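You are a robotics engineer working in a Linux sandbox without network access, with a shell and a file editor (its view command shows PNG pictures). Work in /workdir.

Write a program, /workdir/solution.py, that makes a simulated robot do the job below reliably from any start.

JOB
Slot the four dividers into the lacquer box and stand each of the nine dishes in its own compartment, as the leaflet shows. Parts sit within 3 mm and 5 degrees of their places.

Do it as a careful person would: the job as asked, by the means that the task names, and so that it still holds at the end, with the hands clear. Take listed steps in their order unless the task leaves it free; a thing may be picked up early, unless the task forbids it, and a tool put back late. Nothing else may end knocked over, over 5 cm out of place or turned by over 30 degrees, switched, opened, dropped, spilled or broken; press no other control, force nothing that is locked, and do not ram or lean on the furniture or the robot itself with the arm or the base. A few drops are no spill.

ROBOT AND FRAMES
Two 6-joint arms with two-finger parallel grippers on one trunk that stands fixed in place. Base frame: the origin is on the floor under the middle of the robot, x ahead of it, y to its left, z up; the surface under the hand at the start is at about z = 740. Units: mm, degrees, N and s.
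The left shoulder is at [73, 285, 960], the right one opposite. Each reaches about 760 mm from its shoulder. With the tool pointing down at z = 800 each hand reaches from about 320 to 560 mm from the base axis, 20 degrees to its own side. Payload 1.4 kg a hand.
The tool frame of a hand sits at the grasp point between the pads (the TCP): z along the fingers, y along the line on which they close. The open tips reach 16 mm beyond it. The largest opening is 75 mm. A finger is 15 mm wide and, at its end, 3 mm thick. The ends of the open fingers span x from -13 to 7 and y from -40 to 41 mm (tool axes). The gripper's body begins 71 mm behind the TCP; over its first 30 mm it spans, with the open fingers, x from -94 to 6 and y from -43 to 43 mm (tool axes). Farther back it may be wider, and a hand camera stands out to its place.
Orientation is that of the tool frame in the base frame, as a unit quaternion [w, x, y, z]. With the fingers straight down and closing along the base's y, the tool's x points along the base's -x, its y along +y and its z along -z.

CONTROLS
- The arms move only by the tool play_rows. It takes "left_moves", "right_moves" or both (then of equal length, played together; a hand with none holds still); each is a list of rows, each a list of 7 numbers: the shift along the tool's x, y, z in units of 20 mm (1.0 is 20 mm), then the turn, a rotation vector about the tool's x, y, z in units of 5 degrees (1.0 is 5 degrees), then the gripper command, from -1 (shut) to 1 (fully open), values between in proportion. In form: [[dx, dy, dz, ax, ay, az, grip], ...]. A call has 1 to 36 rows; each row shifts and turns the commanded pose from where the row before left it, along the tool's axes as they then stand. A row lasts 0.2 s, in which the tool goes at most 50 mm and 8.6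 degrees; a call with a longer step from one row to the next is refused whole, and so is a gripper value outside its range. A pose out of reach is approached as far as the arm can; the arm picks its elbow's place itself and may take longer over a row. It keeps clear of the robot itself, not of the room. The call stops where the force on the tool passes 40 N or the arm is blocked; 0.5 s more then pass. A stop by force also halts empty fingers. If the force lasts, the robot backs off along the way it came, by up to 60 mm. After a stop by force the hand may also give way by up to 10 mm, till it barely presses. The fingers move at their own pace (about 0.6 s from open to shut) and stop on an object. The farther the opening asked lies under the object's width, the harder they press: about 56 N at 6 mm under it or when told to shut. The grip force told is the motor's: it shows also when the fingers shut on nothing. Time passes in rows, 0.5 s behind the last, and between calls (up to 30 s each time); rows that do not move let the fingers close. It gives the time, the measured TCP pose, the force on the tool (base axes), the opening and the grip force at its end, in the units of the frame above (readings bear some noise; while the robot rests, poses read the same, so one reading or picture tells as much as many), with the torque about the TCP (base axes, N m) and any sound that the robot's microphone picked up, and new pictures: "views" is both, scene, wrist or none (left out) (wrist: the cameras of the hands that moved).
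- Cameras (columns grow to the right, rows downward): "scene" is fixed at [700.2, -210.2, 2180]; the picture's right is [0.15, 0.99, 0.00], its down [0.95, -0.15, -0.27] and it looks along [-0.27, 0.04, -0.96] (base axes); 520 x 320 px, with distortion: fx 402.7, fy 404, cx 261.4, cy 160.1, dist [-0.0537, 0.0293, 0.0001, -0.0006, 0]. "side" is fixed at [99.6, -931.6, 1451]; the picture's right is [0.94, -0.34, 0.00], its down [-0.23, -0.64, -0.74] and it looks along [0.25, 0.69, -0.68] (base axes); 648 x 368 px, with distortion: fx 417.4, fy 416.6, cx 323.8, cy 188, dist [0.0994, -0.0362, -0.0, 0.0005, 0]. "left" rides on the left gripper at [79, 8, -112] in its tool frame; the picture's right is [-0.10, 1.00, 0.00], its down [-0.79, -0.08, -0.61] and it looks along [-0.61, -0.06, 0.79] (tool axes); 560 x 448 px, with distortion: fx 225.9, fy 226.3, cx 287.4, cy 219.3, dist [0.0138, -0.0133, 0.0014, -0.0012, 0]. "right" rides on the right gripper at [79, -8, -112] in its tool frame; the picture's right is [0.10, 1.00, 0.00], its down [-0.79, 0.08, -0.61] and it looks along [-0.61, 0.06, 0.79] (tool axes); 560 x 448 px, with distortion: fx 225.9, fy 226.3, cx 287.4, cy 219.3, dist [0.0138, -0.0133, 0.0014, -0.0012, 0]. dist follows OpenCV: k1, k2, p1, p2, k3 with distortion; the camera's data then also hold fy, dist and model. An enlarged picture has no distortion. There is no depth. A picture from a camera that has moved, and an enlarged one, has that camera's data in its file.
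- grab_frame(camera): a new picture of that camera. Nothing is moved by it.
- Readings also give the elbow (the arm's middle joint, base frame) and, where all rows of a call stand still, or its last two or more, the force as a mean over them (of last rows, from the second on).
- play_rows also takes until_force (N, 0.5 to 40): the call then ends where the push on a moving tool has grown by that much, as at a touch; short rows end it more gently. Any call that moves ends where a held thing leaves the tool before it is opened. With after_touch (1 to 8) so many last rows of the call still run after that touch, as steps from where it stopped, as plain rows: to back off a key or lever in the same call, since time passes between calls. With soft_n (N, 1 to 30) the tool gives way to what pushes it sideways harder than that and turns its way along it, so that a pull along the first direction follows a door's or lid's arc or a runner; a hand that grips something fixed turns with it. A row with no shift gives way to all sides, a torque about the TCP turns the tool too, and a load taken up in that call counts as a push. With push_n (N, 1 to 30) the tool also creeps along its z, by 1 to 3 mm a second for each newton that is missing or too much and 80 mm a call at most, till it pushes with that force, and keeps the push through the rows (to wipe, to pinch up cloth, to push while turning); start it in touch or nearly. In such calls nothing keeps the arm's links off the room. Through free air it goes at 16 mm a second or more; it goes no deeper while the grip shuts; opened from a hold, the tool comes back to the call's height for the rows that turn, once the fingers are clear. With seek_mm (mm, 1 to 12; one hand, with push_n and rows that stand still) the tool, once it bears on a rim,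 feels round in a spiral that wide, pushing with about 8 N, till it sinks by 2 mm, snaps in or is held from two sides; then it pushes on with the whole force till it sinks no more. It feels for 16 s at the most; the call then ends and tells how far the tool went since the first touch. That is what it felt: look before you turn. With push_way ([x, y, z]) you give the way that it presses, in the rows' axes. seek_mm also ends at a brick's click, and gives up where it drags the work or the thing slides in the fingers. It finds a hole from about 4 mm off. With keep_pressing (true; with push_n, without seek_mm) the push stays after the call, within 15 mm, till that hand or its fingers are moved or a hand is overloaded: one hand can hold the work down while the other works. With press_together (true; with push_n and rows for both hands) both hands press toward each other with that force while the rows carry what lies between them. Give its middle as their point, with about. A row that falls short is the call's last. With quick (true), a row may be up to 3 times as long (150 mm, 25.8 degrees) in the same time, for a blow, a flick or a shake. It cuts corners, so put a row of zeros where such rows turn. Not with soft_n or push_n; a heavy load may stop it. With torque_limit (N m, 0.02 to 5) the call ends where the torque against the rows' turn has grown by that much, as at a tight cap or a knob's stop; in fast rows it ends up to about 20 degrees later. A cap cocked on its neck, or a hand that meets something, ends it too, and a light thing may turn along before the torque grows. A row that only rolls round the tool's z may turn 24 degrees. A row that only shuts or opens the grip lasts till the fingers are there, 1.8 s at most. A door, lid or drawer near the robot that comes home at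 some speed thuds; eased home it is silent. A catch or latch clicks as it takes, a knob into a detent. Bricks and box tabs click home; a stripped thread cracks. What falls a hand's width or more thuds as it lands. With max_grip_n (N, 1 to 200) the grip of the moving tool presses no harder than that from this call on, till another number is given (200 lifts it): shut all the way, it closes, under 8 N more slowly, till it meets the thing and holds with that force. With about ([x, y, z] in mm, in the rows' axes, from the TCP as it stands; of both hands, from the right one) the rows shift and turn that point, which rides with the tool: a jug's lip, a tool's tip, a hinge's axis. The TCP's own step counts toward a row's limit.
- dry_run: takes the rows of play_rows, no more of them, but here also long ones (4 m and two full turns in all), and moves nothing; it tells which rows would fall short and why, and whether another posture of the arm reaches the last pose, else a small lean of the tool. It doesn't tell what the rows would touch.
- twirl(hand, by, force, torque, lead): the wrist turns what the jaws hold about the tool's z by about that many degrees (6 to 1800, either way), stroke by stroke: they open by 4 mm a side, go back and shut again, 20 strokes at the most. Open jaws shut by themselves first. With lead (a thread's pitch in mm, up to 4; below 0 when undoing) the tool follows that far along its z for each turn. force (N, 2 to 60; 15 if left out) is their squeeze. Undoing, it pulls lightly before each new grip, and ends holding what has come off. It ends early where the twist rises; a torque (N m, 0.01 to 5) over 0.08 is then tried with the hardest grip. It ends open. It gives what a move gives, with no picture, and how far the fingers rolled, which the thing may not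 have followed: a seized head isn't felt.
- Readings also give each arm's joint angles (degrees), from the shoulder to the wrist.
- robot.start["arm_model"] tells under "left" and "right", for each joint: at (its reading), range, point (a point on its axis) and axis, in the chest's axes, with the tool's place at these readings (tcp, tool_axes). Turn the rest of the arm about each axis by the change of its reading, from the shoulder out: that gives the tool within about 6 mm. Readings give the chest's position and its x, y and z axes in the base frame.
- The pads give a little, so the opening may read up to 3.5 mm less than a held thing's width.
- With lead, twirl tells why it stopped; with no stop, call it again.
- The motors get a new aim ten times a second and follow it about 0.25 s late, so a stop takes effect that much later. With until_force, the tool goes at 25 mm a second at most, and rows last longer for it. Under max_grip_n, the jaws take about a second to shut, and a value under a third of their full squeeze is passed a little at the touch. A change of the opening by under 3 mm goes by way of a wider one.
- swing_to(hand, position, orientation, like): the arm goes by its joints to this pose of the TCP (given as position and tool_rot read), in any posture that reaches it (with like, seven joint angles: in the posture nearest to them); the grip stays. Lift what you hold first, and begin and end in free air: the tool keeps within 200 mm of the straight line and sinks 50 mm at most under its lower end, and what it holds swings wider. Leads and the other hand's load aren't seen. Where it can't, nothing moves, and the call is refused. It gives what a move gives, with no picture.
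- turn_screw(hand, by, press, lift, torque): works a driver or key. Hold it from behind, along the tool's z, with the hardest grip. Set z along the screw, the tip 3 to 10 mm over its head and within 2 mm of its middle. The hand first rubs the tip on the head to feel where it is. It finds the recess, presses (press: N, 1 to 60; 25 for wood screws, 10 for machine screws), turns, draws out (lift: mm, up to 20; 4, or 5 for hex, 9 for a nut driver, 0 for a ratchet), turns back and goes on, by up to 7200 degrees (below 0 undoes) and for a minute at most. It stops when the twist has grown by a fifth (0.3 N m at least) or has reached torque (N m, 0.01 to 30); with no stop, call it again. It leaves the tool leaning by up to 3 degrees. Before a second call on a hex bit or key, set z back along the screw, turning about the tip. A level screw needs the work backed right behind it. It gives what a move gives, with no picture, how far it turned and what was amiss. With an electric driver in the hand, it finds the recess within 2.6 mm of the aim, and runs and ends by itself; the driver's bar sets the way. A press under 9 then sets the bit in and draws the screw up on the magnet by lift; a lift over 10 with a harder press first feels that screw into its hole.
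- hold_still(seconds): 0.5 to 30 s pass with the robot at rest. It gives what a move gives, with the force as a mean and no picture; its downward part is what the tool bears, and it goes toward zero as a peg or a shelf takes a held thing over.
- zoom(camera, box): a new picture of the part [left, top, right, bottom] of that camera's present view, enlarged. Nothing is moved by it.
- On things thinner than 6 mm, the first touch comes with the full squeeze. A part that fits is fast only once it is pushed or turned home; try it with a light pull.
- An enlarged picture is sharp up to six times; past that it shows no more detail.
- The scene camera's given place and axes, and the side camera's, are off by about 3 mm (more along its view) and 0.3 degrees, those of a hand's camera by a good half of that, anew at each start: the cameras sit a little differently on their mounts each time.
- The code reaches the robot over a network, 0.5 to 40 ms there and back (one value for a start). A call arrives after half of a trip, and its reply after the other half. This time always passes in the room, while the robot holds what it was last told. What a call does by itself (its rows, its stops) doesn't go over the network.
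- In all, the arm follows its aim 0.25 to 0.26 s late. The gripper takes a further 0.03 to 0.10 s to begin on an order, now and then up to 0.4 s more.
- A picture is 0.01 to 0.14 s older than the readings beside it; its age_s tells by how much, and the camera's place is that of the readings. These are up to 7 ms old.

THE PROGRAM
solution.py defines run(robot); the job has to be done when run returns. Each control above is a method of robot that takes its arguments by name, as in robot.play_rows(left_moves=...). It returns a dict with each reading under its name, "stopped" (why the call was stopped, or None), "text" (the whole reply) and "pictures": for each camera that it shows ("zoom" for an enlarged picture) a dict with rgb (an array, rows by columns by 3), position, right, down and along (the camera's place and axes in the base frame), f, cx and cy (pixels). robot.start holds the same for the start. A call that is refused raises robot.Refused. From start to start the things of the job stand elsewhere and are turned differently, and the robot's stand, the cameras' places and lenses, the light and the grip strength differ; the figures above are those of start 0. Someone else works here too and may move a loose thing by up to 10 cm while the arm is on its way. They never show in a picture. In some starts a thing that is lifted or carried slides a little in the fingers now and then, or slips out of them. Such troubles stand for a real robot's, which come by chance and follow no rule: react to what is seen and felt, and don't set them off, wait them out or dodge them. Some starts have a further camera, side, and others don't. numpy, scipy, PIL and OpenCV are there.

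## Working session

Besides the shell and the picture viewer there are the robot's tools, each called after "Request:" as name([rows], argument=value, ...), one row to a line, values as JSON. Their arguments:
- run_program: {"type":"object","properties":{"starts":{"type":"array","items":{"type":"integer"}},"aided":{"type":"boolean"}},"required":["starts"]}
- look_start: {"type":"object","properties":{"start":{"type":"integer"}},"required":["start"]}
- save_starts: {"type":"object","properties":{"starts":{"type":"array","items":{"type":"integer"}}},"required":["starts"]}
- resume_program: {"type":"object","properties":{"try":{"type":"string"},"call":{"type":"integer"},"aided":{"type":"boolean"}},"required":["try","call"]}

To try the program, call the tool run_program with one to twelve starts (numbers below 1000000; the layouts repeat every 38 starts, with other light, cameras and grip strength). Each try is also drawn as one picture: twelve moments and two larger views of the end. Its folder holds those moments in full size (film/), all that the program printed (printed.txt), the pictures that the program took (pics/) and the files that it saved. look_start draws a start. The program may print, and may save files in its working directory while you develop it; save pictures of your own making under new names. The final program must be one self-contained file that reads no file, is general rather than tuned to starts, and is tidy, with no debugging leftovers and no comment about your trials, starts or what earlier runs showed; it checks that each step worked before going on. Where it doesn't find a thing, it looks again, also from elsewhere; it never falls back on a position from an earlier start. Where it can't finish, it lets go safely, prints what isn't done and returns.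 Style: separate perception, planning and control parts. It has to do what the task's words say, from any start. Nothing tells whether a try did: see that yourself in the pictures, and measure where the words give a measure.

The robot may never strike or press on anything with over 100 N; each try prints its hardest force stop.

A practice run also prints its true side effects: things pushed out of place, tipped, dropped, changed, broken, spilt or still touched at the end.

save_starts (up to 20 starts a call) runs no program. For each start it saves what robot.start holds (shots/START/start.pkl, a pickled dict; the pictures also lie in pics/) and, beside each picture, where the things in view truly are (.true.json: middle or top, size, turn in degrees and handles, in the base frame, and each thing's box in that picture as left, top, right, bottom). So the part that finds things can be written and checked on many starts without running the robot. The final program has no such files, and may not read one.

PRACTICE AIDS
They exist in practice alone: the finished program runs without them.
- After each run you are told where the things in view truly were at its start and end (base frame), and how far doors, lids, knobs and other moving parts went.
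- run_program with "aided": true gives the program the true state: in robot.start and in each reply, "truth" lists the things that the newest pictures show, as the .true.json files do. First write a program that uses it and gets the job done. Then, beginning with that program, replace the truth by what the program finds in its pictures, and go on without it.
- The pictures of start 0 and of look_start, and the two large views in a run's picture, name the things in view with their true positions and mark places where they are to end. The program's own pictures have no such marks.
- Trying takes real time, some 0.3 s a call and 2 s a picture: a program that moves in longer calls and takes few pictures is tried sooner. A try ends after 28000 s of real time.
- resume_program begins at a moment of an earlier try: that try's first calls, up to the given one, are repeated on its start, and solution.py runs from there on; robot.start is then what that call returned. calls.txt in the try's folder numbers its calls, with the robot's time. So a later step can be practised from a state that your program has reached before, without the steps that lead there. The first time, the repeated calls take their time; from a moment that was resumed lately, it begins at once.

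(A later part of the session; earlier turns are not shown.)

```bash
cd /workdir && cat src/p6_job.py
```

```text
# ======================================================================================================
# Control: the job
# ======================================================================================================

BAR_GRIP, DISH_GRIP = 45.0, 30.0
LOW_CORNER = pose(-X * BAR_HALF)
ENTRY_GAPS = (2.0, 3.6, 1.0)    # how far from the wall a divider's end is let down, try by try
WALL_PULL = -4.0                # a divider's end is drawn this far past the wall, so that it stays against it
WELL_PLACED = 2.0               # a dish that is farther than this from its place is set again
MOST_IDLE_STEPS = 40            # so many steps in a row may pass with no further part in its place


def first_found(what, sightings):
    for found in sightings:
        if found is not None:
            return found
    raise Trouble(f"the {what} is nowhere to be seen")


class Job:
    def __init__(self, robot):
        self.robot, self.layout = robot, Layout()
        self.arms = {side: Arm(robot, side) for side in ("right", "left")}
        self.models = {side: arm.model for side, arm in self.arms.items()}
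        self.arm = self.arms["right"]       # the one at work; the other is parked
        self.load, self.calibrated = None, False
        self.bar_rest = None                # where a divider can be stood on the tray again
        self.unchecked = None               # the slot that a divider was brought to, until it has been looked at
        self.unsure = set()                 # dishes that may have fallen over
        self.fetched = []                   # the dishes that a hand has gone for, once for each time
        self.reached_for = set()            # dishes that the fingers have gone down to
        self.allowances = {}                # how far off to aim a dish that has missed its place before
        self.perch = None                   # the posture in free air from which the hand has gone down to work

    # ---- Getting about

    def travel(self, joints):
        arm, load = self.arm, self.load
        balls = hand_balls(arm.side, max(arm.width, arm.opening))
        path = route(arm.model, arm.joints, joints, np.concatenate([balls, load.balls()]) if load else balls,
                     self.layout.solids(arm.model), load and load.pose) if np.isfinite(joints).all() else None
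        if path is None:
            raise Trouble(f"the {arm.side} arm has no clear way")
        self.perch = None
        arm.sweep(path)
        self.perch = joints

    def travel_to(self, tool):
        self.travel(self.arm.model.joints(tool))

    def park(self):
        joints = PARKED[self.arm.side].copy()
        if self.load:
            joints[3] = min(joints[3] - np.degrees(np.arcsin(self.load.grasp.tool[0, 2])), JOINT_MAX[3] - 2)
        if np.abs(self.arm.joints - joints).max() > 5:
            self.travel(joints)

    def use(self, side):
        if self.arm.side != side:
            self.park()
            self.arm, self.perch = self.arms[side], None
            self.arm.take_stock()
        return self.arm

    def fold_arms(self):
        for side, arm in self.arms.items():
            arm.take_stock()
            folded = np.concatenate([arm.joints[:1], PARKED[side][1:]])
            arm.follow(np.concatenate([glide(arm.model, arm.joints, folded), glide(arm.model, folded, PARKED[side])]))
        self.arm.take_stock()

    def back_off(self):
        """After a setback, bring the hand into free air and see whether it still holds its part."""
        arm, perch, self.perch = self.arm, self.perch, None
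        arm.model.setbacks.append(arm.joints)
        if perch is not None:
            arm.follow(glide(arm.model, arm.joints, perch, pace=0.4))
        try:
            arm.take_stock()
        except self.robot.Refused:
            self.park()
            arm.take_stock()
        if self.load:
            self.load.stopover, self.load.setbacks = None, self.load.setbacks + 1
            if not self.holds(self.load.name):
                self.carry(None)

    def carry(self, load):
        self.load, self.arm.weight = load, DISH_WEIGHT if load and load.name in CELLS else 0.0

    def holds(self, name, squarely=False):
        least, most = (45 if squarely else 35, 54) if name in CELLS else (1.2, 7.5)
        return least < self.arm.width < most

    def take(self, load, force):
        opening = self.arm.opening
        self.arm.grip(0, max_grip_n=force)
        if not self.holds(load.name, squarely=True):
            self.arm.grip(opening)
            raise Trouble(f"the fingers missed the {title(load.name)}")
        self.carry(load)

    def release(self):
        self.arm.grip(DISH_OPENING - 2 if self.load.name in CELLS else BAR_RELEASE)
        self.carry(None)

    def put_aside(self):
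        """Stand the held part outside the box. It is pressed down a little, which sets it level in the fingers."""
        arm, load, layout = self.arm, self.load, self.layout
        places = layout.rests(load.name, arm.tool, cells=False) if load.name in CELLS else [self.bar_rest]
        place, way = self.choose_rest(places)
        goal = place @ inv(load.pose)
        self.travel_to(pose(way) @ goal)
        arm.settle(raised(goal, 6), load.pose, (3, 1.5, 3, 1, 1, 1))
        arm.step(raised(goal, -4), load.pose, pace=0.25)
        self.release()
        self.unchecked = None
        arm.step(pose(way) @ goal)

    def choose_rest(self, places):
        rest = plan_rest(self.arm.model, self.layout, self.load, places)
        if rest is None:
            raise Trouble(f"there is no place within reach for the {title(self.load.name)}")
        return rest

    # ---- Looking

    def table_view(self):
        whole = View(self.robot.grab_frame(camera="scene")["pictures"]["scene"])
        size = whole.size * 0.35
        corners = [(whole.size - size) * (column, row) for row in (0, 0.5, 1) for column in (0, 0.5, 1)]
        return stitched(whole, [enlarged(self.robot, "scene", corner, size) for corner in corners], 3)

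    def views(self):
        """Views of the table: the fixed camera's, then those of the hands from one place after another."""
        self.park()
        yield self.table_view()
        for side in [self.arm.side] if self.load else self.arms:
            for tool in lookouts(self.models[side], self.layout):
                yield self.look_from(side, tool)

    def look_from(self, side, tool):
        arm = self.use(side)
        if not self.load:
            arm.opening = FULL_OPENING
        self.travel_to(tool)
        return arm.look()

    def survey(self):
        """Look over the table afresh. Only what is in the box is carried over, and only if it is still there."""
        before, views = self.layout, self.views()
        view = next(views)
        before.leaflet = find_leaflet(view)
        box = first_found("box", (find_box(other, before.filled) for other in itertools.chain([view], views)))
        racked, dishes = find_racked_bars(view), find_dishes(view, box)
        racked += [(kind, box @ inv(before.box) @ bar) for kind, bar in before.racked if before.in_box(bar[:3, 3])]
        if self.load:
            dishes.pop(self.load.name, None)
        self.unsure |= {name for name, dish in before.dishes.items()
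                        if name not in dishes or distance(dish, dishes[name]) > 12 or tilt_of(dish) > FALLEN}
        placed = {name for name in before.placed & set(dishes) if distance(dishes[name], box @ CELLS[name]) < 3}
        self.unsure -= placed
        standing = [dish for name, dish in dishes.items() if name not in self.unsure]
        spots = find_free_spots(view, [box, *standing, *(bar for _, bar in racked), *before.spots]) + standing
        self.layout = Layout(box, before.leaflet, racked, before.filled, dishes, placed, spots, find_table(view))

    def sight_box(self, view, guess, doubt, share=0.6):
        """The box as the hand's camera places it."""
        solids = [apply(guess @ inv(self.layout.box) @ frame, DISH_HULL) for frame in self.layout.dishes.values()]
        hidden = view.hidden | view.covered(solids + ([self.load.corners(self.arm.tool)] if self.load else []))
        outline, doubt = partial(box_outline, filled=self.layout.filled), np.repeat([doubt, doubt / 3], 3)
        fits = []
        for scatter in np.random.default_rng(0).normal(size=(6, 6)) * np.linspace(0, 1, 6)[:, None] ** 0.3:
            pivot = self.arm.tool @ nudge(scatter * doubt)
            fits.append(fit_shape(view, outline, pivot @ inv(self.arm.tool) @ guess, doubt, pivot, hidden))
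            fit = max(fits, key=lambda fit: fit.share)
            if fit.holds(0.85) or fit.holds(share) and sum(other.share > fit.share - 0.02 for other in fits) > 1:
                break
        if not fit.holds(share, 40):
            raise Trouble("the hand's camera does not show the box where it was")
        return fit.pose

    def calibrate(self):
        """Learn the arms' errors from views of the box. They count only if the box has stayed in its place."""
        box = self.layout.box
        for side in self.arms:
            arm, misses = self.use(side), 0
            arm.model.forget()
            for tool in calibration_views(arm.model, self.layout):
                self.travel_to(tool)
                try:
                    seen = self.sight_box(arm.look(), box, 4 if arm.model.sightings else 9, 0.68)
                    arm.model.learn(arm.joints, box @ inv(seen) @ arm.tool)
                except Trouble:
                    misses += 1
                    if misses > 2:
                        raise
        self.survey()
        if np.any(np.abs(twist(box, self.layout.box)) > (2, 2, 2, 1, 1, 0.6)):
            raise Trouble("the box has moved")
        self.calibrated = True

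    # ---- Dividers

    def sight_bar(self, kind, guess, doubt):
        """A standing divider as the hand's camera places it. One in the box has no room to be far off."""
        view, ground = self.arm.look(), "box" if self.layout.in_box(guess[:3, 3]) else "tray"
        fit = fit_shape(view, partial(bar_outline, kind=kind, ground=ground), guess,
                        np.minimum(doubt, 2) if ground == "box" else doubt, pose(self.arm.tool[:3, 3], guess[:3, :3]))
        if not (fit.holds(0.5) and (ground == "box" or bar_ends_there(view, fit.pose, kind, ground))):
            raise Trouble(f"the hand's camera does not show the {title(kind)} where it was")
        return fit.pose

    def sight_held_bar(self, view):
        """Note how the divider over the box sits in the fingers, where it may have slid or sagged."""
        arm, load = self.arm, self.load
        bar, pads = arm.tool @ between_pads(load.pose, BAR_TOP), apply(arm.tool, 10 * Z)
        close = arm.look_closer(view, [pads, *apply(bar, [(-BAR_HALF - 10, 0, height) for height in (-5, BAR_TOP)])])
        pivot, outline = pose(pads, bar[:3, :3]), partial(bar_outline, kind=load.name, ground="box")
        steepness = unit(apply(inv(bar @ LOW_CORNER), view.pose[:3, 3]))[2]     # end on, a slide does not show
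        fits = [fit_shape(close, outline, pivot @ nudge((0, 0, 0, 0, sag, 0)) @ inv(pivot) @ bar,
                          (slide * steepness, 0.7, slide / 3, 0.2, 2.5, 0.2), pivot)
                for slide, sag in ((0.7, 0), (3, 0), (3, 7), (3, -6))]
        fits = [fit for fit in fits if fit.holds(0.6, 12) and bar_ends_there(close, fit.pose, load.name, "box")]
        if not fits:
            raise Trouble(f"the hand's camera does not show the {title(load.name)} in the fingers")
        best = max(fit.share for fit in fits)
        load.pose = inv(arm.tool) @ next(fit.pose for fit in fits if fit.share > best - max(0.04, 3 / fit.count))
        if tilt_of(load.grasp.tool @ load.pose) > 3:
            load.grasp = replace(load.grasp, tool=inv(load.pose))

    def search_bar(self, kind):
        bars = (bar for view in self.views() for other, bar in find_racked_bars(view) if other == kind)
        self.layout.racked.append((kind, first_found(title(kind), bars)))

    def fetch_bar(self, kind, slot):
        layout = self.layout
        choice = [index for index, (other, _) in enumerate(layout.racked) if other == kind]
        choice = [index for index in choice if layout.in_box(layout.racked[index][1][:3, 3])] or choice
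        moves = {index: plan_bar(self.models, layout, index, slot) for index in choice}
        index = min(filter(moves.get, moves), key=lambda index: moves[index].cost, default=None)
        if index is None:
            raise Trouble(f"no {title(kind)} is within reach")
        self.take_bar(index, moves[index])

    def take_bar(self, index, move):
        """Go down on a standing divider and lift it. While one is in its slot, the box tells where it is."""
        arm, layout, hold = self.use(move.side), self.layout, move.grasp.tool
        kind, bar = layout.racked[index][0], layout.racked[index][1] @ move.pick.spin
        focus, slack = pose(rotation=hold[:3, :3].T), (2.5, 1.5, 2, 1, 0.7, 0.6)
        seat = inv(layout.box) @ bar
        seated = any(distance(seat, slot) < 1 for _, slot in SLOTS)

        def sight(doubt=(2, 2, 0.05, 0.01, 0.01, 0.4)):
            nonlocal bar
            bar = self.sight_box(arm.look(), bar @ inv(seat), doubt[0]) @ seat if seated else self.sight_bar(kind, bar, doubt)
            return bar @ hold

        for tool in [] if seated else side_views(arm.model, layout, bar)[:1]:
            arm.opening = FULL_OPENING
            self.travel_to(tool)
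            sight((7, 7, 3, 0.1, 0.3, 1))
        arm.opening = BAR_OPENING
        self.travel_to(pose(move.pick.way) @ bar @ hold)
        goal = sight((3, 3, 0.05, 0.01, 0.01, 0.6))
        arm.settle(pose(0.4 * move.pick.way) @ goal, focus, (3, 3, 3, 1, 1, 1))
        arm.settle(goal, focus, slack)
        goal = arm.align(sight, focus, slack)
        self.take(Load(kind, between_pads(inv(arm.tool) @ bar, BAR_TOP), move.grasp), BAR_GRIP)
        del layout.racked[index]
        if self.bar_rest is None or not layout.in_box(bar[:3, 3]) and distance(bar, self.bar_rest) > 15:
            self.bar_rest = layout.beside(bar)
        arm.step(raised(arm.tool, 14), self.load.pose, (1, 1, 2, 1, 0.5, 0.5), pace=0.25)
        if seated:
            sight()
            self.load.pose = self.load.pose @ pose(X * (inv(arm.tool @ self.load.pose) @ bar)[0, 3])
        arm.step(pose(move.pick.way) @ goal)

    def insert_bar(self, slot, way, gap):
        """Dip the end under the camera into its slot, draw it to the wall, then let the far end feel its way in."""
        arm, load, box = self.arm, self.load, self.layout.box

        def at(depth, gap, aside=0.0, slope=BAR_SLOPE, swing=0.0):
            return box @ slot @ entry_pose(depth, gap, aside, slope, swing) @ inv(load.pose)

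        def sight(depth, gap):
            nonlocal box
            box = self.sight_box(arm.look(), box, 1.5)
            return at(depth, gap)

        self.travel_to(pose(way) @ box @ slot @ showing_pose(load.grasp))
< truncated lines 292-304 >
...l_along([at(10 + row, WALL_PULL, swing=swing)
                            for row, swing in enumerate((0, 0, 0, 0, 0, 0.4, 0.8, 0, -0.4, -0.8, 0))], corner, slack)
            arm.feel_along([at(21, -1, slope=slope) for slope in np.linspace(BAR_SLOPE, -0.3, 7)], corner, slack)
            sight(0, 0)
            ends = apply(inv(box @ slot) @ arm.tool @ load.pose, [-X * BAR_HALF, X * BAR_HALF])
            entered = ends[:, 2].max() < 14
        if not entered:
            arm.step(at(-8, 1.5), corner, slack, pace=0.25)
        return entered

    def inspect_bar(self, kind):
        """Look from the side whether a divider has gone right down. If not, note where it stands."""
        layout, slot, outline = self.layout, self.unchecked, partial(bar_outline, kind=kind, ground="box")
        for tool in side_views(self.arm.model, layout, layout.box @ slot)[:3]:
            view = self.look_from(self.arm.side, tool)
            box = self.sight_box(view, layout.box, 4)
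            home = fit_shape(view, outline, box @ slot, (0.5, 0.3, 0.4, 0.5, 0.1, 0.1))
            high = best_fit(view, outline, [box @ slot @ stand for stand in HIGH_STANDS], (3, 2, 3, 2, 1.5, 1))
            if home.holds(max(0.45, high.share - 0.3)):
                layout.filled.append((kind, slot))
                break
            if high.holds(0.55):
                layout.racked.append((kind, layout.box @ inv(box) @ high.pose))
                break
        else:
            raise Trouble(f"the {title(kind)} is not to be seen in its slot")
        self.unchecked = None

    def deliver_bar(self, kind, slot):
        layout = self.layout
        rest = plan_rest(self.arm.model, layout, self.load, [layout.box @ slot])
        if rest:
            place, way = rest
            self.unchecked = inv(layout.box) @ place
            if any(self.insert_bar(self.unchecked, way, gap) for gap in ENTRY_GAPS[self.load.setbacks % 4:]):
                self.release()
                self.arm.step(pose(way) @ self.arm.tool)
                return
        self.arm.model.setbacks.append(self.arm.joints)
        self.put_aside()
        raise Trouble(f"the {title(kind)} does not go into its slot")

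    # ---- Dishes

    def sight_dish(self, view, name, guess, doubt):
        """A dish in line with the fingers, as the hand's camera places it. The doubt's y runs from pad to pad."""
        layout, tool = self.layout, self.arm.tool
        centre, fallen = apply(guess, DISH_MIDDLE), tilt_of(guess) > FALLEN
        in_the_way = [apply(self.arm.model.base, PLATE_HULL)]
        in_the_way += [apply(frame, DISH_HULL) for other, frame in layout.dishes.items()
                       if other != name and distance(frame, view.pose) < distance(guess, view.pose)]
        if fallen and layout.in_box(centre):
            toward = level_pose((*centre[:2], TABLE_Z), bearing(view.pose[:3, 3] - centre))
            in_the_way.append(apply(toward, cuboid((32, -50, 0), (36, 50, BOX_TOP))))
        sunk = layout.in_box(centre) and guess[2, 3] < TABLE_Z + BOX_TOP - 5 and not fallen
        fit = fit_dish(view, guess, doubt, level_pose(centre, bearing(tool[:3, 1]) - 90), view.covered(in_the_way, 1), sunk)
        if not fit.holds(0.5):
            raise Trouble(f"the hand's camera does not show the {title(name)} where it was")
        return fit.pose

    def examine(self, name, view):
        """Look closely at each place where this view may show the dish, and give its pose if it is there."""
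        layout, standing = self.layout, find_dishes(view, self.layout.box)
        others = [apply(dish, DISH_MIDDLE) for other, dish in layout.dishes.items() if other not in self.unsure | {name}]
        printed = view.covered([] if layout.leaflet is None else [apply(layout.leaflet, LEAFLET_HULL)], 0)
        patches = [point for point in find_glaze(view, name) if view.shows(view.project(point), printed)]
        points = []
        for point in [apply(dishes[name], DISH_MIDDLE) for dishes in (standing, layout.dishes) if name in dishes] + patches:
            if layout.on_table(point, 20) and all(np.linalg.norm(point - other) > 35 for other in others + points):
                points.append(point)
        for point in points[:4]:
            floor = TABLE_Z + BOX_FLOOR if layout.in_box(point) else TRAY_Z - 2
            for side, tool in close_views(self.models, layout, point)[:2]:
                dish = fit_stray_dish(self.look_from(side, tool), name, point, floor)
                if dish is not None and all(np.linalg.norm(apply(dish, DISH_MIDDLE) - other) > 25 for other in others):
                    return dish
        return None

    def search_dish(self, name):
        self.unsure.discard(name)
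        self.layout.dishes[name] = first_found(title(name), (self.examine(name, view) for view in self.views()))

    def dish_step(self):
        """A dish that may have fallen is looked for first. One that is astray in the box or far off goes before the rest."""
        layout = self.layout
        if self.unsure:
            return partial(self.search_dish, min(self.unsure))

        def rank(name):
            return self.fetched.count(name) // 8, not layout.in_box(layout.dishes[name][:3, 3]), not layout.is_far(name)

        for name in sorted((name for name in CELLS if name in layout.dishes and name not in layout.placed), key=rank):
            move = plan_dish(self.models, layout, name)
            if move is None or move.cost > 13:
                move = plan_dish(self.models, layout, name, layout.rests(name, layout.dishes[name])[:45])
            if move is None and tilt_of(layout.dishes[name]) > 45:
                move = plan_turning(self.models, layout, name)
            if layout.is_far(name) and (move is None or name in self.reached_for):
                move = plan_rake(self.models, layout, name) or move
            if move:
                return partial(self.fetch_dish if move.stroke is None else self.rake_dish, name, move)
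        self.unsure = set(CELLS) - layout.placed
        raise Trouble("no dish is to be seen within reach")

    def rake_dish(self, name, move):
        """Draw a dish nearer with the last divider. Putting that back is then the next step."""
        layout, dish = self.layout, self.layout.dishes[name]
        kind, self.unchecked = layout.filled.pop()
        layout.racked.append((kind, layout.box @ self.unchecked))
        self.fetched.append(name)
        self.take_bar(-1, move)
        arm, tools, tip = self.arm, move.stroke @ inv(self.load.pose), self.load.pose @ inv(LOW_CORNER)
        self.travel_to(raised(tools[0], 60))
        self.unsure.add(name)
        aside = move.stroke[0, :3, 1]
        tools = pose(aside * (aside @ (self.sight_dish(arm.look(), name, dish, (6, 6, 4, 1, 1, 1)) - dish)[:3, 3])) @ tools
        arm.step(tools[0], tip, (4, 3, 3, 2, 1, 1), pace=0.3)
        if arm.miss(tools[0], tip)[2] > 10:
            raise Trouble(f"the {title(kind)} does not come down beside the {title(name)}")
        postures = arm.model.joints(tools)
        arm.follow(np.concatenate([np.linspace(start, end, 6)[1:] for start, end in zip(postures, postures[1:])]))
        layout.dishes[name] = move.stopover
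        self.reached_for.discard(name)
        arm.step(tools[-2], pace=0.25)
        arm.step(raised(tools[-2], 60))

    def fetch_dish(self, name, move):
        arm, layout = self.use(move.side), self.layout
        dish, hold, way = layout.dishes[name], move.pick.spin @ move.grasp.tool, pose(move.pick.way)
        focus, fallen = pose(8 * Z, move.grasp.tool[:3, :3].T), tilt_of(dish) > FALLEN
        slack = (1.2, 2, 1.5, 1.2, 1.2, 3) if move.grasp.short else (2.5, 2, 2.5, 1.2, 2, 3)

        def sight(doubt=2, askew=0.6):
            nonlocal dish
            dish = self.sight_dish(arm.look(), name, dish, (doubt, doubt, 0.7 * doubt, askew, askew, askew))
            return arm.model.stretched(upright(dish) @ hold, min(move.grasp.short, 6))

        self.fetched.append(name)
        arm.opening = DISH_OPENING
        self.travel_to(way @ upright(dish) @ hold)
        self.unsure.add(name)
        goal = sight(2.5, 2) if fallen else sight(6)
        if np.isinf(strain(arm.model, upright(dish) @ hold)):
            layout.dishes[name] = raised(dish, (layout.dishes[name] - dish)[2, 3])
            self.unsure.discard(name)
            return
        wary = layout.is_far(name) and name not in self.reached_for
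        self.reached_for.add(name)
        arm.settle(pose(0.6 * move.pick.way) @ goal, focus, (5, 2, 7, 2, 3, 3))
        arm.settle(goal, focus, slack)
        if not (fallen or screened(arm.model, goal, goal[:3, 3])):
            goal = arm.align(sight, focus, slack)
        if wary and np.linalg.norm(arm.miss(goal, focus)[:3]) > 4.5:
            raise Trouble(f"the fingers do not get far enough round the {title(name)}")
        self.take(Load(name, between_pads(inv(arm.tool) @ dish, DISH_RIM), move.grasp, move.stopover), DISH_GRIP)
        del layout.dishes[name]
        arm.step(way @ goal)
        if not self.holds(name):
            raise Trouble(f"the {title(name)} has not come up with the fingers")

    def deliver_dish(self, name):
        """Put the dish where it was meant to go, or else on the nearest free place that the hand can reach."""
        layout, load = self.layout, self.load
        wanted = layout.box @ CELLS[name] if load.stopover is None else load.stopover
        self.stand_dish(*self.choose_rest(filter(partial(layout.has_room, name), (wanted, *layout.rests(name, wanted)))))
        self.unsure.discard(name)
        off = inv(layout.box @ CELLS[name]) @ layout.dishes[name]
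        if np.hypot(*off[:2, 3]) < WELL_PLACED:
            layout.placed.add(name)

    def stand_dish(self, place, way):
        """Lower the dish, steering by the box if it goes in there, let go, and note where it has come to stand."""
        arm, load, box = self.arm, self.load, self.layout.box
        target, in_box = inv(box) @ place, self.layout.in_box(place[:3, 3])
        allowance = self.allowances.get(load.name, np.zeros(3))

        def at(height):
            rotation = (box @ target @ load.grasp.tool)[:3, :3]
            askew = np.degrees(np.cross(rotation @ load.pose[:3, 2], box[:3, 2]))
            rotation = turn(askew * min(1, 4 / (np.linalg.norm(askew) + 1e-9))) @ rotation
            tilt = np.radians(min(tilt_of(rotation @ load.pose[:3, :3]), 90))
            base = apply(load.pose, Z * DISH_TOP / 2 * (1 - np.cos(tilt)))
            dip = ((base - apply(load.pose, np.concatenate([DISH_BASE, DISH_WALL]))) @ rotation[2]).max()
            return pose(apply(box @ target, allowance + Z * (height + dip)) - rotation @ base, rotation)

        def sight(height, doubt=1.5, slip=(0.2, 0.01, 1, 0.01, 0.3, 0.01)):
            nonlocal box
            view = arm.look()
            load.pose = inv(arm.tool) @ self.sight_dish(view, load.name, arm.tool @ held, slip)
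            box = self.sight_box(view, box, doubt) if in_box else box
            return at(height)

        self.travel_to(pose(way) @ place @ load.grasp.tool)
        held = load.pose
        try:
            goal = sight(0, 4, (0.5, 0.2, 3, 0.2, 3, 0.01))
        except Trouble:
            goal = sight(0, 4, (4, 0.2, 5, 0.2, 8, 0.01))
        arm.settle(pose(0.7 * way) @ goal, load.pose, (3, 3, 3, 1.5, 1.5, 3))
        held = load.pose
        arm.settle(at(7), load.pose, (2, 2, 3, 1.5, 1.5, 4))
        if in_box:
            arm.align(partial(sight, 2), load.pose, (1.2, 1.2, 2, 2, 2, 6), looks=4)
        else:
            arm.step(at(-4), load.pose, (1, 1, 1, 2.5, 2.5, 5), pace=0.25)
        dish = upright(arm.tool @ load.pose)
        self.release()
        self.layout.dishes[load.name] = place
        arm.step(pose(way) @ arm.tool)
        view = arm.look()
        if in_box:
            box = self.sight_box(view, box, 2)
            dish = self.sight_dish(view, load.name, box @ target, (2.5, 2.5, 0.1, 0.3, 0.3, 0.01))
            self.allowances[load.name] = np.clip(allowance - 0.3 * (inv(box @ target) @ dish)[:3, 3], -1.5, 1.5)
        else:
            dish = self.sight_dish(view, load.name, dish, (3, 3, 3, 2, 2, 0.01))
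        self.layout.dishes[load.name] = self.layout.box @ inv(box) @ dish

    # ---- The order of the work

    def next_step(self):
        """What the leaflet asks for next, or None when all is in."""
        layout = self.layout
        if not self.calibrated:
            return self.calibrate
        if len(layout.filled) < len(SLOTS):
            kind, slot = SLOTS[len(layout.filled)]
            if self.load:
                return partial(self.deliver_bar, kind, slot)
            loose = [other for other, _ in layout.racked].count(kind)
            if self.unchecked is not None and loose < self.undone().count(title(kind)):
                return partial(self.inspect_bar, kind)
            return partial(self.fetch_bar, kind, slot) if loose else partial(self.search_bar, kind)
        if self.load:
            return partial(self.deliver_dish, self.load.name) if self.load.setbacks % 4 < 3 else self.put_aside
        return self.dish_step() if self.undone() else None

    def undone(self):
        return ([title(kind) for kind, _ in SLOTS[len(self.layout.filled):]]
                + [title(name) for name in CELLS if name not in self.layout.placed])

    def work(self):
        """Go through the steps until a fresh look over the table finds nothing left, or nothing gets on any more."""
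        fewest, idle, upset, looked = np.inf, 0, False, False
        while idle < MOST_IDLE_STEPS and (self.undone() or not looked):
            idle += 1
            if len(self.undone()) < fewest:
                idle, fewest = 0, len(self.undone())
                for model in self.models.values():
                    model.setbacks.clear()
            try:
                if upset:
                    self.back_off()
                step = None if upset or self.layout.box is None else self.next_step()
                (step or self.survey)()
                upset, looked = False, step is None
            except (Trouble, self.robot.Refused) as trouble:
                print(f"Setback: {trouble}")
                upset = True

    def finish(self):
        """Put down whatever is still in the hand and draw the arm back."""
        if self.undone():
            self.back_off()
        if self.load:
            self.put_aside()
        self.park()

    def persist(self, step, tries=3):
        for _ in range(tries):
            try:
                step()
                return True
            except (Trouble, self.robot.Refused) as trouble:
                print(f"Setback: {trouble}")
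        return False


def run(robot):
    job = Job(robot)
    if job.persist(job.fold_arms):
        job.work()
        job.persist(job.finish)
    print("Not in place: " + ", ".join(job.undone()) if job.undone() else "All dividers and dishes are in their places.")
```

```bash
cd /workdir && cat src/p4_plan.py
```

```text
# ======================================================================================================
# Planning: what goes where, how to hold it, and by which way
# ======================================================================================================

# The leaflet's steps, in the box's frame: plain dividers across, black ones over them, then the dishes row by row.
SLOTS = ([("plain", level_pose((x, 0, BOX_FLOOR), 90)) for x in (SLOT_AT, -SLOT_AT)]
         + [("black", level_pose((0, y, BOX_FLOOR), 0)) for y in (-SLOT_AT, SLOT_AT)])
ROWS = (("black bean", "egg roll", "kelp roll"), ("fish cake", "prawn", "chestnut"),
        ("lotus root", "salmon roe", "carrot"))
CELLS = {name: pose((2 * SLOT_AT * (1 - row), 2 * SLOT_AT * (1 - column), BOX_FLOOR))
         for row, names in enumerate(ROWS) for column, name in enumerate(names)}

PARKED = {"left": np.array([55.0, -10, 115, 75, 0, 0]), "right": np.array([-100.0, -10, 115, 75, 0, 0])}
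# Views of the box for calibration: ahead of its middle, aside, above the table, turned, and least lean.
CALIBRATION_VIEWS = ((-20, 0, 165, 0, 5), (0, 20, 140, 50, 5), (0, -20, 130, -50, 5), (-10, 0, 90, 0, -5),
                     (50, 0, 90, 0, 30), (-30, 50, 85, 30, 0), (-30, -50, 85, -30, 0), (-70, 0, 90, 0, 15))
# Views of a single dish: how far beyond it the fingers hang, and how the hand is turned.
CLOSE_VIEWS = ((0, 0), (20, 50), (20, -50), (60, 85), (60, -85), (100, 85), (100, -85), (-50, 0), (-100, 0), (-160, 0), (-220, 0))
HALF_TURN = level_pose((0, 0, 0), 180)
BAR_OPENING, BAR_RELEASE, DISH_OPENING = 26.0, 14.0, 63.0
SURE_REACH = 705.0              # beyond this, only a look from near by tells whether the fingertips get to a dish
RAKE_RUN_UP = 14.0              # a divider that is to draw a dish nearer comes down so far beside it
BAR_SLOPE = 3.0                 # a divider goes in with the end under the camera lower by this angle


def title(name):
    return f"{name} {'dish' if name in CELLS else 'divider'}"


@dataclass
class Layout:
    """Where the things are believed to be."""
    box: np.ndarray = None
    leaflet: np.ndarray = None
    racked: list = field(default_factory=list)      # loose dividers, as (kind, pose)
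    filled: list = field(default_factory=list)      # dividers that are in, as (kind, pose in the box's frame)
    dishes: dict = field(default_factory=dict)
    placed: set = field(default_factory=set)        # dishes that were seen to stand in their places
    spots: list = field(default_factory=list)       # where a dish could stand, if nothing else does
    table: np.ndarray = None

    def on_table(self, point, margin):
        return np.all((point[:2] > self.table[0] - margin) & (point[:2] < self.table[1] + margin))

    def is_far(self, name):
        return all(np.hypot(*(self.dishes[name][:3, 3] - root)[:2]) > SURE_REACH for root in ARM_ROOT.values())

    def in_box(self, points, margin=0.0):
        return np.abs(apply(inv(self.box), points)[..., :2]).max(-1) < BOX_OUTER + margin

    def has_room(self, name, place):
        return all(distance(upright(frame), place) > 58 for other, frame in self.dishes.items() if other != name)

    def rests(self, name, near, cells=True):
        """Free places where this dish can be put down for a while, the nearest first."""
        places = [spot for spot in self.spots if not self.in_box(spot[:3, 3], DISH_RADIUS + 10)]
        places += [self.box @ cell for other, cell in CELLS.items() if other != name and cells]
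        return sorted(filter(partial(self.has_room, name), places), key=partial(distance, near))

    def beside(self, bar):
        """A place on the tray between the clips of this divider and the next ones, on the side with more room."""
        return max((bar @ pose(side * 25 * Y) for side in (-1, 1)),
                   key=lambda place: min((distance(place, other) for _, other in self.racked), default=0))

    def solids(self, model, without=None):
        """What is in an arm's way."""
        wall = ((BOX_LINER, -BOX_OUTER, 0), (BOX_OUTER, BOX_OUTER, BOX_TOP))
        bar = ((-BAR_HALF, -BAR_SIDE, 0), (BAR_HALF, BAR_SIDE, BAR_TOP))
        solids = [Solid(np.eye(4), (-2000, -2000, 0), (2000, 2000, TABLE_Z - 2)), Solid(model.base, *ARM_PLATE, 9),
                  Solid(np.eye(4), (-2000, WALL_Y, 0), (2000, 2000, 2000))]
        if self.box is not None:
            solids += [Solid(self.box @ level_pose((0, 0, 0), 90 * quarter), *wall) for quarter in range(4)]
            solids += [Solid(self.box @ frame, *bar) for _, frame in self.filled]
        for _, frame in self.racked:
            solids += [Solid(frame, *bar), Solid(frame, *BAR_CLIP), Solid(frame @ HALF_TURN, *BAR_CLIP)]
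        solids += [Solid(frame, (0, 0, 0), (0, 0, DISH_TOP), DISH_RADIUS)
                   for name, frame in self.dishes.items() if name != without]
        if self.leaflet is not None:
            sheet = self.leaflet @ pose(rotation=turn(Y * LEAFLET_LEAN))
            solids.append(Solid(sheet, (-3, -LEAFLET_HALF - 3, 0), (15, LEAFLET_HALF + 3, LEAFLET_LENGTH + 10)))
        return solids


@dataclass
class Solid:
    """A cuboid between two corners, widened sideways by a radius."""
    frame: np.ndarray
    low: tuple
    high: tuple
    radius: float = 0.0

    def distance(self, points):
        local = (points - self.frame[:3, 3]) @ self.frame[:3, :3]
        x, y, up = np.moveaxis(np.maximum(self.low - local, local - self.high), -1, 0)
        out = np.hypot(np.maximum(x, 0), np.maximum(y, 0)) + np.minimum(np.maximum(x, y), 0) - self.radius
        return np.hypot(np.maximum(out, 0), np.maximum(up, 0)) + np.minimum(np.maximum(out, up), 0)


@dataclass
class Grasp:
    tool: np.ndarray        # the tool's pose in the part's frame
    cost: float
    firm: bool = True       # good for a long way and for an exact end
    short: float = 0.0      # by how much the fingers should go farther, if the arm is long enough


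@dataclass
class Station:
    """How a hand stands at one end of a move."""
    spin: np.ndarray        # how the grasp is turned on the part, as a pose
    way: np.ndarray         # the shift by which it comes and leaves


@dataclass
class Move:
    side: str
    grasp: Grasp
    pick: Station
    cost: float
    stopover: np.ndarray = None     # where a dish is put down to be taken anew
    stroke: np.ndarray = None       # the poses through which a divider goes to draw a dish nearer


@dataclass
class Load:
    """The part in the hand."""
    name: str               # a dish's name or a divider's kind
    pose: np.ndarray        # in the tool's frame
    grasp: Grasp
    stopover: np.ndarray = None
    setbacks: int = 0

    def corners(self, tool):
        return apply(tool @ self.pose, DISH_HULL if self.name in CELLS else BAR_HULL)

    def balls(self):
        balls = DISH_BALLS if self.name in CELLS else BAR_BALLS
        return np.column_stack([apply(self.pose, balls[:, :3]), balls[:, 3]])


def hand_pose(point, yaw=0.0, lean=0.0, bank=0.0, pad=(0, 0, 0)):
    """The tool's pose that brings the place pad on the fingers to point. A positive lean lowers the camera."""
    rotation = turn(Z * yaw) @ turn(X * bank) @ turn(-Y * lean) @ TOOL_DOWN
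    return pose(point - rotation @ np.asarray(pad, float), rotation)


def hand_balls(side, opening):
    """The hand as balls (x, y, z, radius) in the tool's frame, a small margin included."""
    balls = [(*HAND_CAMERA + Y * (8 if side == "left" else -8), 16), (55, 0, -117, 12), (28, 0, -117, 12),
             (-44, -20, -72, 36), (-44, 20, -72, 36), (-44, 0, -120, 38), (-44, 0, -166, 42)]
    balls += [(x, y, z, 5) for x in (-94, -44, 6) for y in (-43, 0, 43) for z in (-62, -100)]
    for z in (16, 8, 0, -10, -20, -32, -45, -57):
        back, thickness = (np.interp(-z, -FINGER[:, 0], FINGER[:, k]) for k in (1, 2))
        balls += [(x, sign * (opening / 2 + y), z, 1.5 - z / 25) for sign in (-1, 1)
                  for x, y in ((back, 0), (back, thickness), ((back + FINGER_FRONT) / 2, thickness),
                               (FINGER_FRONT, thickness), (FINGER_FRONT, 0))]
    return np.array(balls, float)


# A divider's lower edge, and the same with room for its far end to sag on the way.
EDGE_BALLS = np.array([(x, 0, 3, 5) for x in np.linspace(-BAR_HALF, BAR_HALF, 25)])
BAR_BALLS = np.array([(x, y, min(z, -4 - x / 8), radius) for x, y, z, radius in EDGE_BALLS])
DISH_BALLS = np.array([(*point, 6) for height in (6, 31) for point in circle(12) * 20 + height * Z])


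def clearance(tools, balls, solids):
    """The least gap between the balls and the solids, for each tool pose."""
    centres = np.einsum("nij,bj->nbi", tools[:, :3, :3], balls[:, :3]) + tools[:, None, :3, 3]
    gaps = np.full(len(tools), 50.0)
    for solid in solids:
        near = solid.distance(tools[:, :3, 3]) < 230
        gaps[near] = np.minimum(gaps[near], (solid.distance(centres[near]) - balls[:, 3]).min(1))
    return gaps


def strain(model, tools):
    """How awkward the postures for these poses are; infinite for those that the arm cannot hold steadily."""
    joints = model.joints(tools)
    _, _, elbow, pitch, sideways, roll = np.moveaxis(np.abs(joints), -1, 0)
    excess = np.stack([(model.least_elbow + 32 - elbow) / 14, (elbow - 135) / 15, (pitch - 78) / 6, sideways / 35, (roll - 90) / 20])
    possible = (joints > JOINT_MIN + 2).all(-1) & (joints < JOINT_MAX - 2).all(-1) & (elbow > model.least_elbow)
    unlucky = sum(4 * np.exp(-(((joints - posture) / 15) ** 2).sum(-1)) for posture in model.setbacks)
    return np.where(possible, (np.maximum(excess, 0) ** 2).sum(0) + unlucky, np.inf)


def screened(model, tools, points):
    """Whether the arms' plate is in the way, or nearly, when the hand's camera looks from these poses at these points."""
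    cameras = tools[..., :3, :3] @ HAND_CAMERA + tools[..., :3, 3]
    return Solid(model.base, *ARM_PLATE).distance(np.linspace(cameras, points, 12)).min(0) < 8


def stations(model, place, grasps, spins, ways, balls, solids, spin_costs=0.0):
    """For each grasp, the cost of holding a part at this place, and the best way to stand there."""
    tools = place @ spins @ np.array([grasp.tool for grasp in grasps])[:, None]

    def add_cost(cost, shift, weight):
        open_ = np.isfinite(cost)
        if open_.any():
            cost[open_] += weight * strain(model, pose(shift) @ tools[open_])
            open_ = np.isfinite(cost)
            gaps = clearance(pose(shift) @ tools[open_], balls, solids)
            cost[open_] += np.where(gaps < 0, np.inf, 2 * weight * np.exp(-np.abs(gaps) / 4))
        return cost

    there = add_cost(np.zeros(tools.shape[:2]) + spin_costs, np.zeros(3), 1.0)
    costs, chosen = np.full(len(grasps), np.inf), [None] * len(grasps)
    for rank, way in enumerate(ways):
        total = np.where(np.isinf(costs)[:, None], there + 3 * rank, np.inf)
        total = add_cost(add_cost(total, way, 0.2), way / 2, 0.1)
        left = tools[np.isfinite(total)]
        total[np.isfinite(total)] += np.where(screened(model, pose(way) @ left, left[:, :3, 3]), np.inf, 0)
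        for index in np.flatnonzero(np.isfinite(total).any(1)):
            costs[index], chosen[index] = total[index].min(), Station(spins[total[index].argmin()], way)
    return costs, chosen


def viewpoint(model, layout, point, yaw, least_lean):
    """An easy and clear pose for looking down from about this point, or None."""
    tools = np.array([hand_pose(point, yaw, lean) for lean in sorted(range(least_lean, 50, 5), key=abs)])
    easy = (strain(model, tools) < 2) & (clearance(tools, hand_balls(model.side, FULL_OPENING), layout.solids(model)) > 18)
    return tools[easy.argmax()] if easy.any() else None


def calibration_views(model, layout):
    """Poses for looking at the box, each chosen with the model as it has been learnt by then."""
    frame = level_pose(layout.box[:3, 3], bearing(layout.box[:3, 3] - ARM_ROOT[model.side]))
    tools = (viewpoint(model, layout, apply(frame, (ahead, aside, height)), yaw_of(frame) + yaw, least_lean)
             for ahead, aside, height, yaw, least_lean in CALIBRATION_VIEWS)
    return (tool for tool in tools if tool is not None)


def lookouts(model, layout):
    """Poses from which the hand's camera covers the table as far as the arm reaches."""
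    root, outward = ARM_ROOT[model.side], np.sign(ARM_ROOT[model.side][1])
    tools = [viewpoint(model, layout, apply(level_pose(root, outward * yaw), (reach, 0, -30)), outward * yaw, 0)
             for yaw, reach in ((25, 320), (-15, 300), (-55, 360), (-50, 480), (-15, 470), (20, 470))]
    return [tool for tool in tools if tool is not None]


def close_views(models, layout, point):
    """Hands and poses from which a camera sees this point from near by, past the arms' plate."""
    views = []
    for side in sorted(models, key=lambda side: abs(np.linalg.norm(point - ARM_ROOT[side]) - 430)):
        frame = level_pose(point, bearing(point - ARM_ROOT[side]))
        for ahead, yaw in CLOSE_VIEWS:
            tool = viewpoint(models[side], layout, apply(frame, (ahead, 0, 85)), yaw_of(frame) + yaw, -10)
            if tool is not None and not screened(models[side], pose(-20 * X) @ tool, point - 20 * X):
                views.append((side, tool))
    return views


def side_views(model, layout, bar):
    """Poses from which the camera sees this divider whole and from the side, where its height shows."""
    inward = np.copysign(1, (inv(bar) @ layout.box)[1, 3])
    tools = [viewpoint(model, layout, apply(bar, (along, inward * aside, height)), yaw_of(bar) - inward * yaw, -10)
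             for along, aside, height, yaw in ((-10, 80, 90, 20), (-10, -70, 90, -20), (-30, 85, 80, 0),
                                               (-30, -75, 80, 0), (-50, 50, 80, 0))]
    return [tool for tool in tools if tool is not None]


def showing_pose(grasp):
    """The tool's pose for a divider over its slot, so far inward that its end is seen against the box's floor."""
    camera_beyond_end = -BAR_HALF - apply(grasp.tool, HAND_CAMERA)[0]
    return pose(X * np.clip(16 - 0.45 * camera_beyond_end, 0, 22)) @ grasp.tool


def entry_pose(depth, gap, aside, slope, swing):
    """A divider on its way in, in its slot's frame: its low corner is depth under the rim and gap from the wall."""
    return pose((gap - BOX_INNER, aside, BOX_TOP - BOX_FLOOR - depth), turn((0, -slope, swing))) @ pose(X * BAR_HALF)


def between_pads(part, height):
    """A part's pose in the tool's frame once the pads have closed on it at this height and set it straight."""
    up = unit(part[:3, 2] * [1, 0, 1])
    return pose(apply(part, Z * height) * [1, 0, 1] - up * height, np.column_stack([np.cross(Y, up), Y, up]))


# How a divider stands in its slot's frame when one end or both have stayed on the rim.
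HIGH_STANDS = [pose(Z * height, turn(Y * slope)) for height, slope in ((12, 5.6), (12, -5.6), (23, 0))]

# A divider is held near one end, so that the camera looks straight down on that end and its slot.
BAR_GRASPS = [Grasp(hand_pose((-offset, 0, height), lean=lean, pad=8 * Z),
                    ((lean + 5) / 22) ** 2 + ((offset - 55) / 25) ** 2 + (height - 17) / 4)
              for lean in range(-15, 46, 5) for offset in (55, 62, 69, 78, 90, 106) for height in (17, 22)]

# For drawing a far dish nearer, it is held so that it lengthens the arm.
RAKE_GRASPS = [Grasp(hand_pose((-offset, 0, 17), lean=lean, pad=8 * Z), (lean / 18) ** 2)
               for lean in range(35, 56, 5) for offset in (62, 69, 78)]

# A dish is held across its middle. Fingertips alone draw a far one nearer, and a banked hand reaches under the plate.
DISH_GRASPS = ([Grasp(hand_pose(height * Z, lean=lean, pad=8 * Z), (lean / 28) ** 2 + (height - 26) / 4)
                for lean in range(-25, 51, 5) for height in (26, 31)]
               + [Grasp(hand_pose((5 - short, 0, height), lean=lean, pad=(3, 0, 16)), cost + (short / 4.5) ** 3, False, short)
                  for lean, height, cost in ((50, 26, 7), (56, 26, 8), (59, 28, 9), (62, 30, 10), (64, 33, 12))
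                  for short in range(0, 10, 3)]
               + [Grasp(hand_pose(height * Z, lean=lean, bank=bank, pad=8 * Z), (bank / 8) ** 2 + height / 8, False)
                  for lean in (-40, -30, -20) for bank in (-20, 0, 20) for height in (28, 35)])
BAR_WAYS = (58 * Z, 58 * Z - 12 * X)
DISH_WAYS = (50 * Z, 50 * Z - 12 * X, 36 * Z + 36 * X)


def bar_stations(model, layout, place, grasps, opening):
    return stations(model, place, grasps, np.array([np.eye(4), HALF_TURN]), BAR_WAYS,
                    hand_balls(model.side, opening), layout.solids(model))


def plan_bar(models, layout, index, slot):
    """The best way to take one of the standing dividers for this slot, or None."""
    moves, bar = [], layout.racked[index][1]
    afterwards = replace(layout, racked=layout.racked[:index] + layout.racked[index + 1:])
    for side, model in models.items():
        pick_costs, picks = bar_stations(model, layout, bar, BAR_GRASPS, BAR_OPENING)
        costs = 0.5 * pick_costs + bar_stations(model, afterwards, layout.box @ slot, BAR_GRASPS, BAR_RELEASE)[0]
        moves += [Move(side, grasp, pick, grasp.cost + cost)
                  for grasp, pick, cost in zip(BAR_GRASPS, picks, costs) if np.isfinite(cost)]
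    return min(moves, key=lambda move: move.cost, default=None)


def dish_stations(model, layout, name, dish, grasps, rolls=(0,)):
    """The pads may take a dish from any side. A fallen one may stay somewhat askew, since it then tips onto its foot."""
    fallen, balls = tilt_of(dish) > FALLEN, hand_balls(model.side, DISH_OPENING)
    yaws, rolls, skews = np.array(list(itertools.product(range(-180, 180, 10), rolls, range(-26, 27, 13) if fallen else (0,)))).T
    turns = (dish[:3, :3] if fallen else np.eye(3)) @ turn(np.outer(yaws, Z)) @ turn(np.outer(rolls + skews, Y))
    costs = (skews / 13) ** 2
    if fallen:
        balls = np.concatenate([balls, hand_balls(model.side, 2 * DISH_RADIUS + 2)])
        camera_heights = np.array([grasp.tool[:3, :3] @ HAND_CAMERA for grasp in grasps]) @ turns[:, 2].T
        costs = costs + (np.maximum(60 - camera_heights, 0) / 20) ** 2
    return stations(model, upright(dish), grasps, pose(DISH_MIDDLE, turns) @ pose(-DISH_MIDDLE), DISH_WAYS,
                    balls, layout.solids(model, name), costs)


def plan_rest(model, layout, load, places):
    """The first of these places where the hand can put its load down, turned to suit the hand, and the way there."""
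    for place in places:
        if load.name in CELLS:
            place = upright(place)
            (put,) = dish_stations(model, layout, load.name, place, [load.grasp])[1]
        else:
            (put,) = bar_stations(model, layout, place, [load.grasp], BAR_RELEASE)[1]
        if put:
            return place @ put.spin, put.way
    return None


def plan_dish(models, layout, name, rests=()):
    """The first of the cheapest moves that bring a dish to its compartment, by way of these resting places, or None."""
    places = [layout.dishes[name], layout.box @ CELLS[name], *rests]
    if not layout.has_room(name, places[1]):
        return None
    holding = np.array([grasp.cost for grasp in DISH_GRASPS])
    loose = np.array([not grasp.firm for grasp in DISH_GRASPS])
    points = np.array([place[:3, 3] for place in places])
    lengths = np.linalg.norm(points[:, None] - points, axis=-1)[..., None]
    effort = 5 + holding + lengths * np.where(loose, 0.04, 0.002) + 15 * (layout.in_box(points)[:, None] & loose)
    effort[:, 1] += holding
    if layout.is_far(name):
        effort[0, 1] = np.inf
    sides, steps, picks = list(models), [], []
    for side in sides:
        costs, chosen = zip(*(dish_stations(models[side], layout, name, place, DISH_GRASPS) for place in places))
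        steps.append(0.6 * np.array(costs)[:, None] + costs + effort)
        picks.append(chosen[0])
    steps = np.stack(steps, 2)
    totals, onward = dijkstra(steps.min((2, 3)).T, indices=1, return_predecessors=True)
    if onward[0] < 0:
        return None
    hand, index = np.unravel_index(steps[0, onward[0]].argmin(), steps.shape[2:])
    return Move(sides[hand], DISH_GRASPS[index], picks[hand][index], totals[0], places[onward[0]] if onward[0] > 1 else None)


def plan_turning(models, layout, name):
    """For a fallen dish that cannot be righted as it lies: a move that lays it on its side within easy reach, or None."""
    moves = []
    for side, model in models.items():
        pick_costs, picks = dish_stations(model, layout, name, layout.dishes[name], DISH_GRASPS, rolls=(-90, 90))
        for rest in layout.rests(name, pose(ARM_ROOT[side] + 340 * X))[:4]:
            costs = pick_costs + dish_stations(model, layout, name, rest, DISH_GRASPS)[0]
            moves += [Move(side, grasp, pick, grasp.cost + cost, rest)
                      for grasp, pick, cost in zip(DISH_GRASPS, picks, costs) if np.isfinite(cost)]
    return min(moves, key=lambda move: move.cost, default=None)


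def strokes(model, layout, name):
    """The clear ways for a slanting divider to push a dish along a spiral toward the arm, and where the dish then stands."""
    root, solids = ARM_ROOT[model.side], layout.solids(model, name)
    outward = layout.dishes[name][:3, 3] - root
    reach = np.hypot(*outward[:2])
    for side, slant, gain, slope in itertools.product((-1, 1), range(10, 36, 5), (20, 30, 40), (3, 8, 13)):
        gains = np.linspace(-RAKE_RUN_UP * np.sin(np.radians(slant)), gain, 8)
        bearings = bearing(outward) + side * np.degrees(gains / reach) / np.tan(np.radians(slant))
        dishes = pose(root + Z * outward, turn(np.outer(bearings, Z))) @ pose(np.outer(reach - gains, X), turn(Z * side * slant))
        bars = dishes @ pose((25, -side * (DISH_RADIUS + BAR_SIDE), 12), turn(Y * slope)) @ pose(-X * BAR_HALF)
        if (layout.on_table(dishes[-1, :3, 3], -60) and clearance(raised(dishes[1:], 5), DISH_BALLS, solids).min() > 3
                and clearance(bars, EDGE_BALLS, solids).min() > 3):
            yield bars, dishes[-1]


def plan_rake(models, layout, name):
    """The best way to take the last divider out of the box and draw a far dish nearer with it, or None."""
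    moves, bar = [], layout.box @ layout.filled[-1][1]
    holding = np.array([grasp.cost for grasp in DISH_GRASPS])
    for side, model in models.items():
        pick_costs, picks = bar_stations(model, layout, bar, RAKE_GRASPS, BAR_OPENING)
        balls, solids = hand_balls(side, 2 * BAR_SIDE), layout.solids(model)
        for stroke, place in strokes(model, layout, name):
            costs = pick_costs + [grasp.cost + strain(model, stroke @ grasp.tool).max() for grasp in RAKE_GRASPS]
            clear = [index for index in np.argsort(costs) if np.isfinite(costs[index])
                     and clearance(stroke @ RAKE_GRASPS[index].tool, balls, solids).min() > 3]
            for index in clear[:1]:
                afterwards = (dish_stations(model, layout, name, place, DISH_GRASPS)[0] + holding).min()
                moves.append(Move(side, RAKE_GRASPS[index], picks[index], costs[index] + afterwards, place, stroke))
    return min((move for move in moves if np.isfinite(move.cost)), key=lambda move: move.cost, default=None)


def glide(model, start, end, arch=0.0, held=None, pace=1.0):
    """Postures from one to another, one a row. The tool's height changes evenly, and a held part keeps its tilt."""
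    first, last = model.tool(start), model.tool(end)
    rows = max(np.abs(end - start).max() / 4, np.linalg.norm((last - first)[:3, 3]) / 25, arch / 8) / pace
    shares = np.sin(np.linspace(0, np.pi / 2, int(rows + np.sqrt(rows)) + 3)[1:]) ** 2
    path = start + np.outer(shares, end - start)
    if rows * pace < 3:
        return path
    for joints, share in zip(path[:-1], shares):
        tool, righting = model.tool(joints), np.zeros(3)
        rise = first[2, 3] + share * (last - first)[2, 3] + arch * np.sin(np.pi * share) ** 0.6 - tool[2, 3]
        if held is not None:
            up = unit(((first + share * (last - first)) @ held)[:3, 2])
            righting = np.degrees(np.cross((tool @ held)[:3, 2], up))
        free = [1, 3, 4, 5]
        joints[free] += np.linalg.solve(joint_jacobian(model.tool, joints)[2:, free], [rise, *righting])
    return np.clip(path, JOINT_MIN + 1, JOINT_MAX - 1)


def route(model, start, end, balls, solids, held=None):
    """The plainest path between two postures that keeps clear, or None."""
    def gaps(path):
        return clearance(np.array([model.tool(joints) for joints in path]), balls, solids)

    needed = min(3.0, gaps([start, end]).min() - 1)
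    for arch in (0, 15, 35, 70):
        path = glide(model, start, end, arch, held)
        if gaps(path).min() >= needed:
            return path
    for share, (shoulder, elbow) in itertools.product((0.5, 0.0, 1.0), ((15, 100), (10, 85), (25, 75))):
        via = start + share * (end - start)
        via[1:4] = shoulder, elbow, min(via[1:4].sum() - shoulder - elbow, 86)
        path = np.concatenate([glide(model, start, via, 0, held), glide(model, via, end, 0, held)])
        if gaps(path).min() >= needed:
            return path
    return None
```

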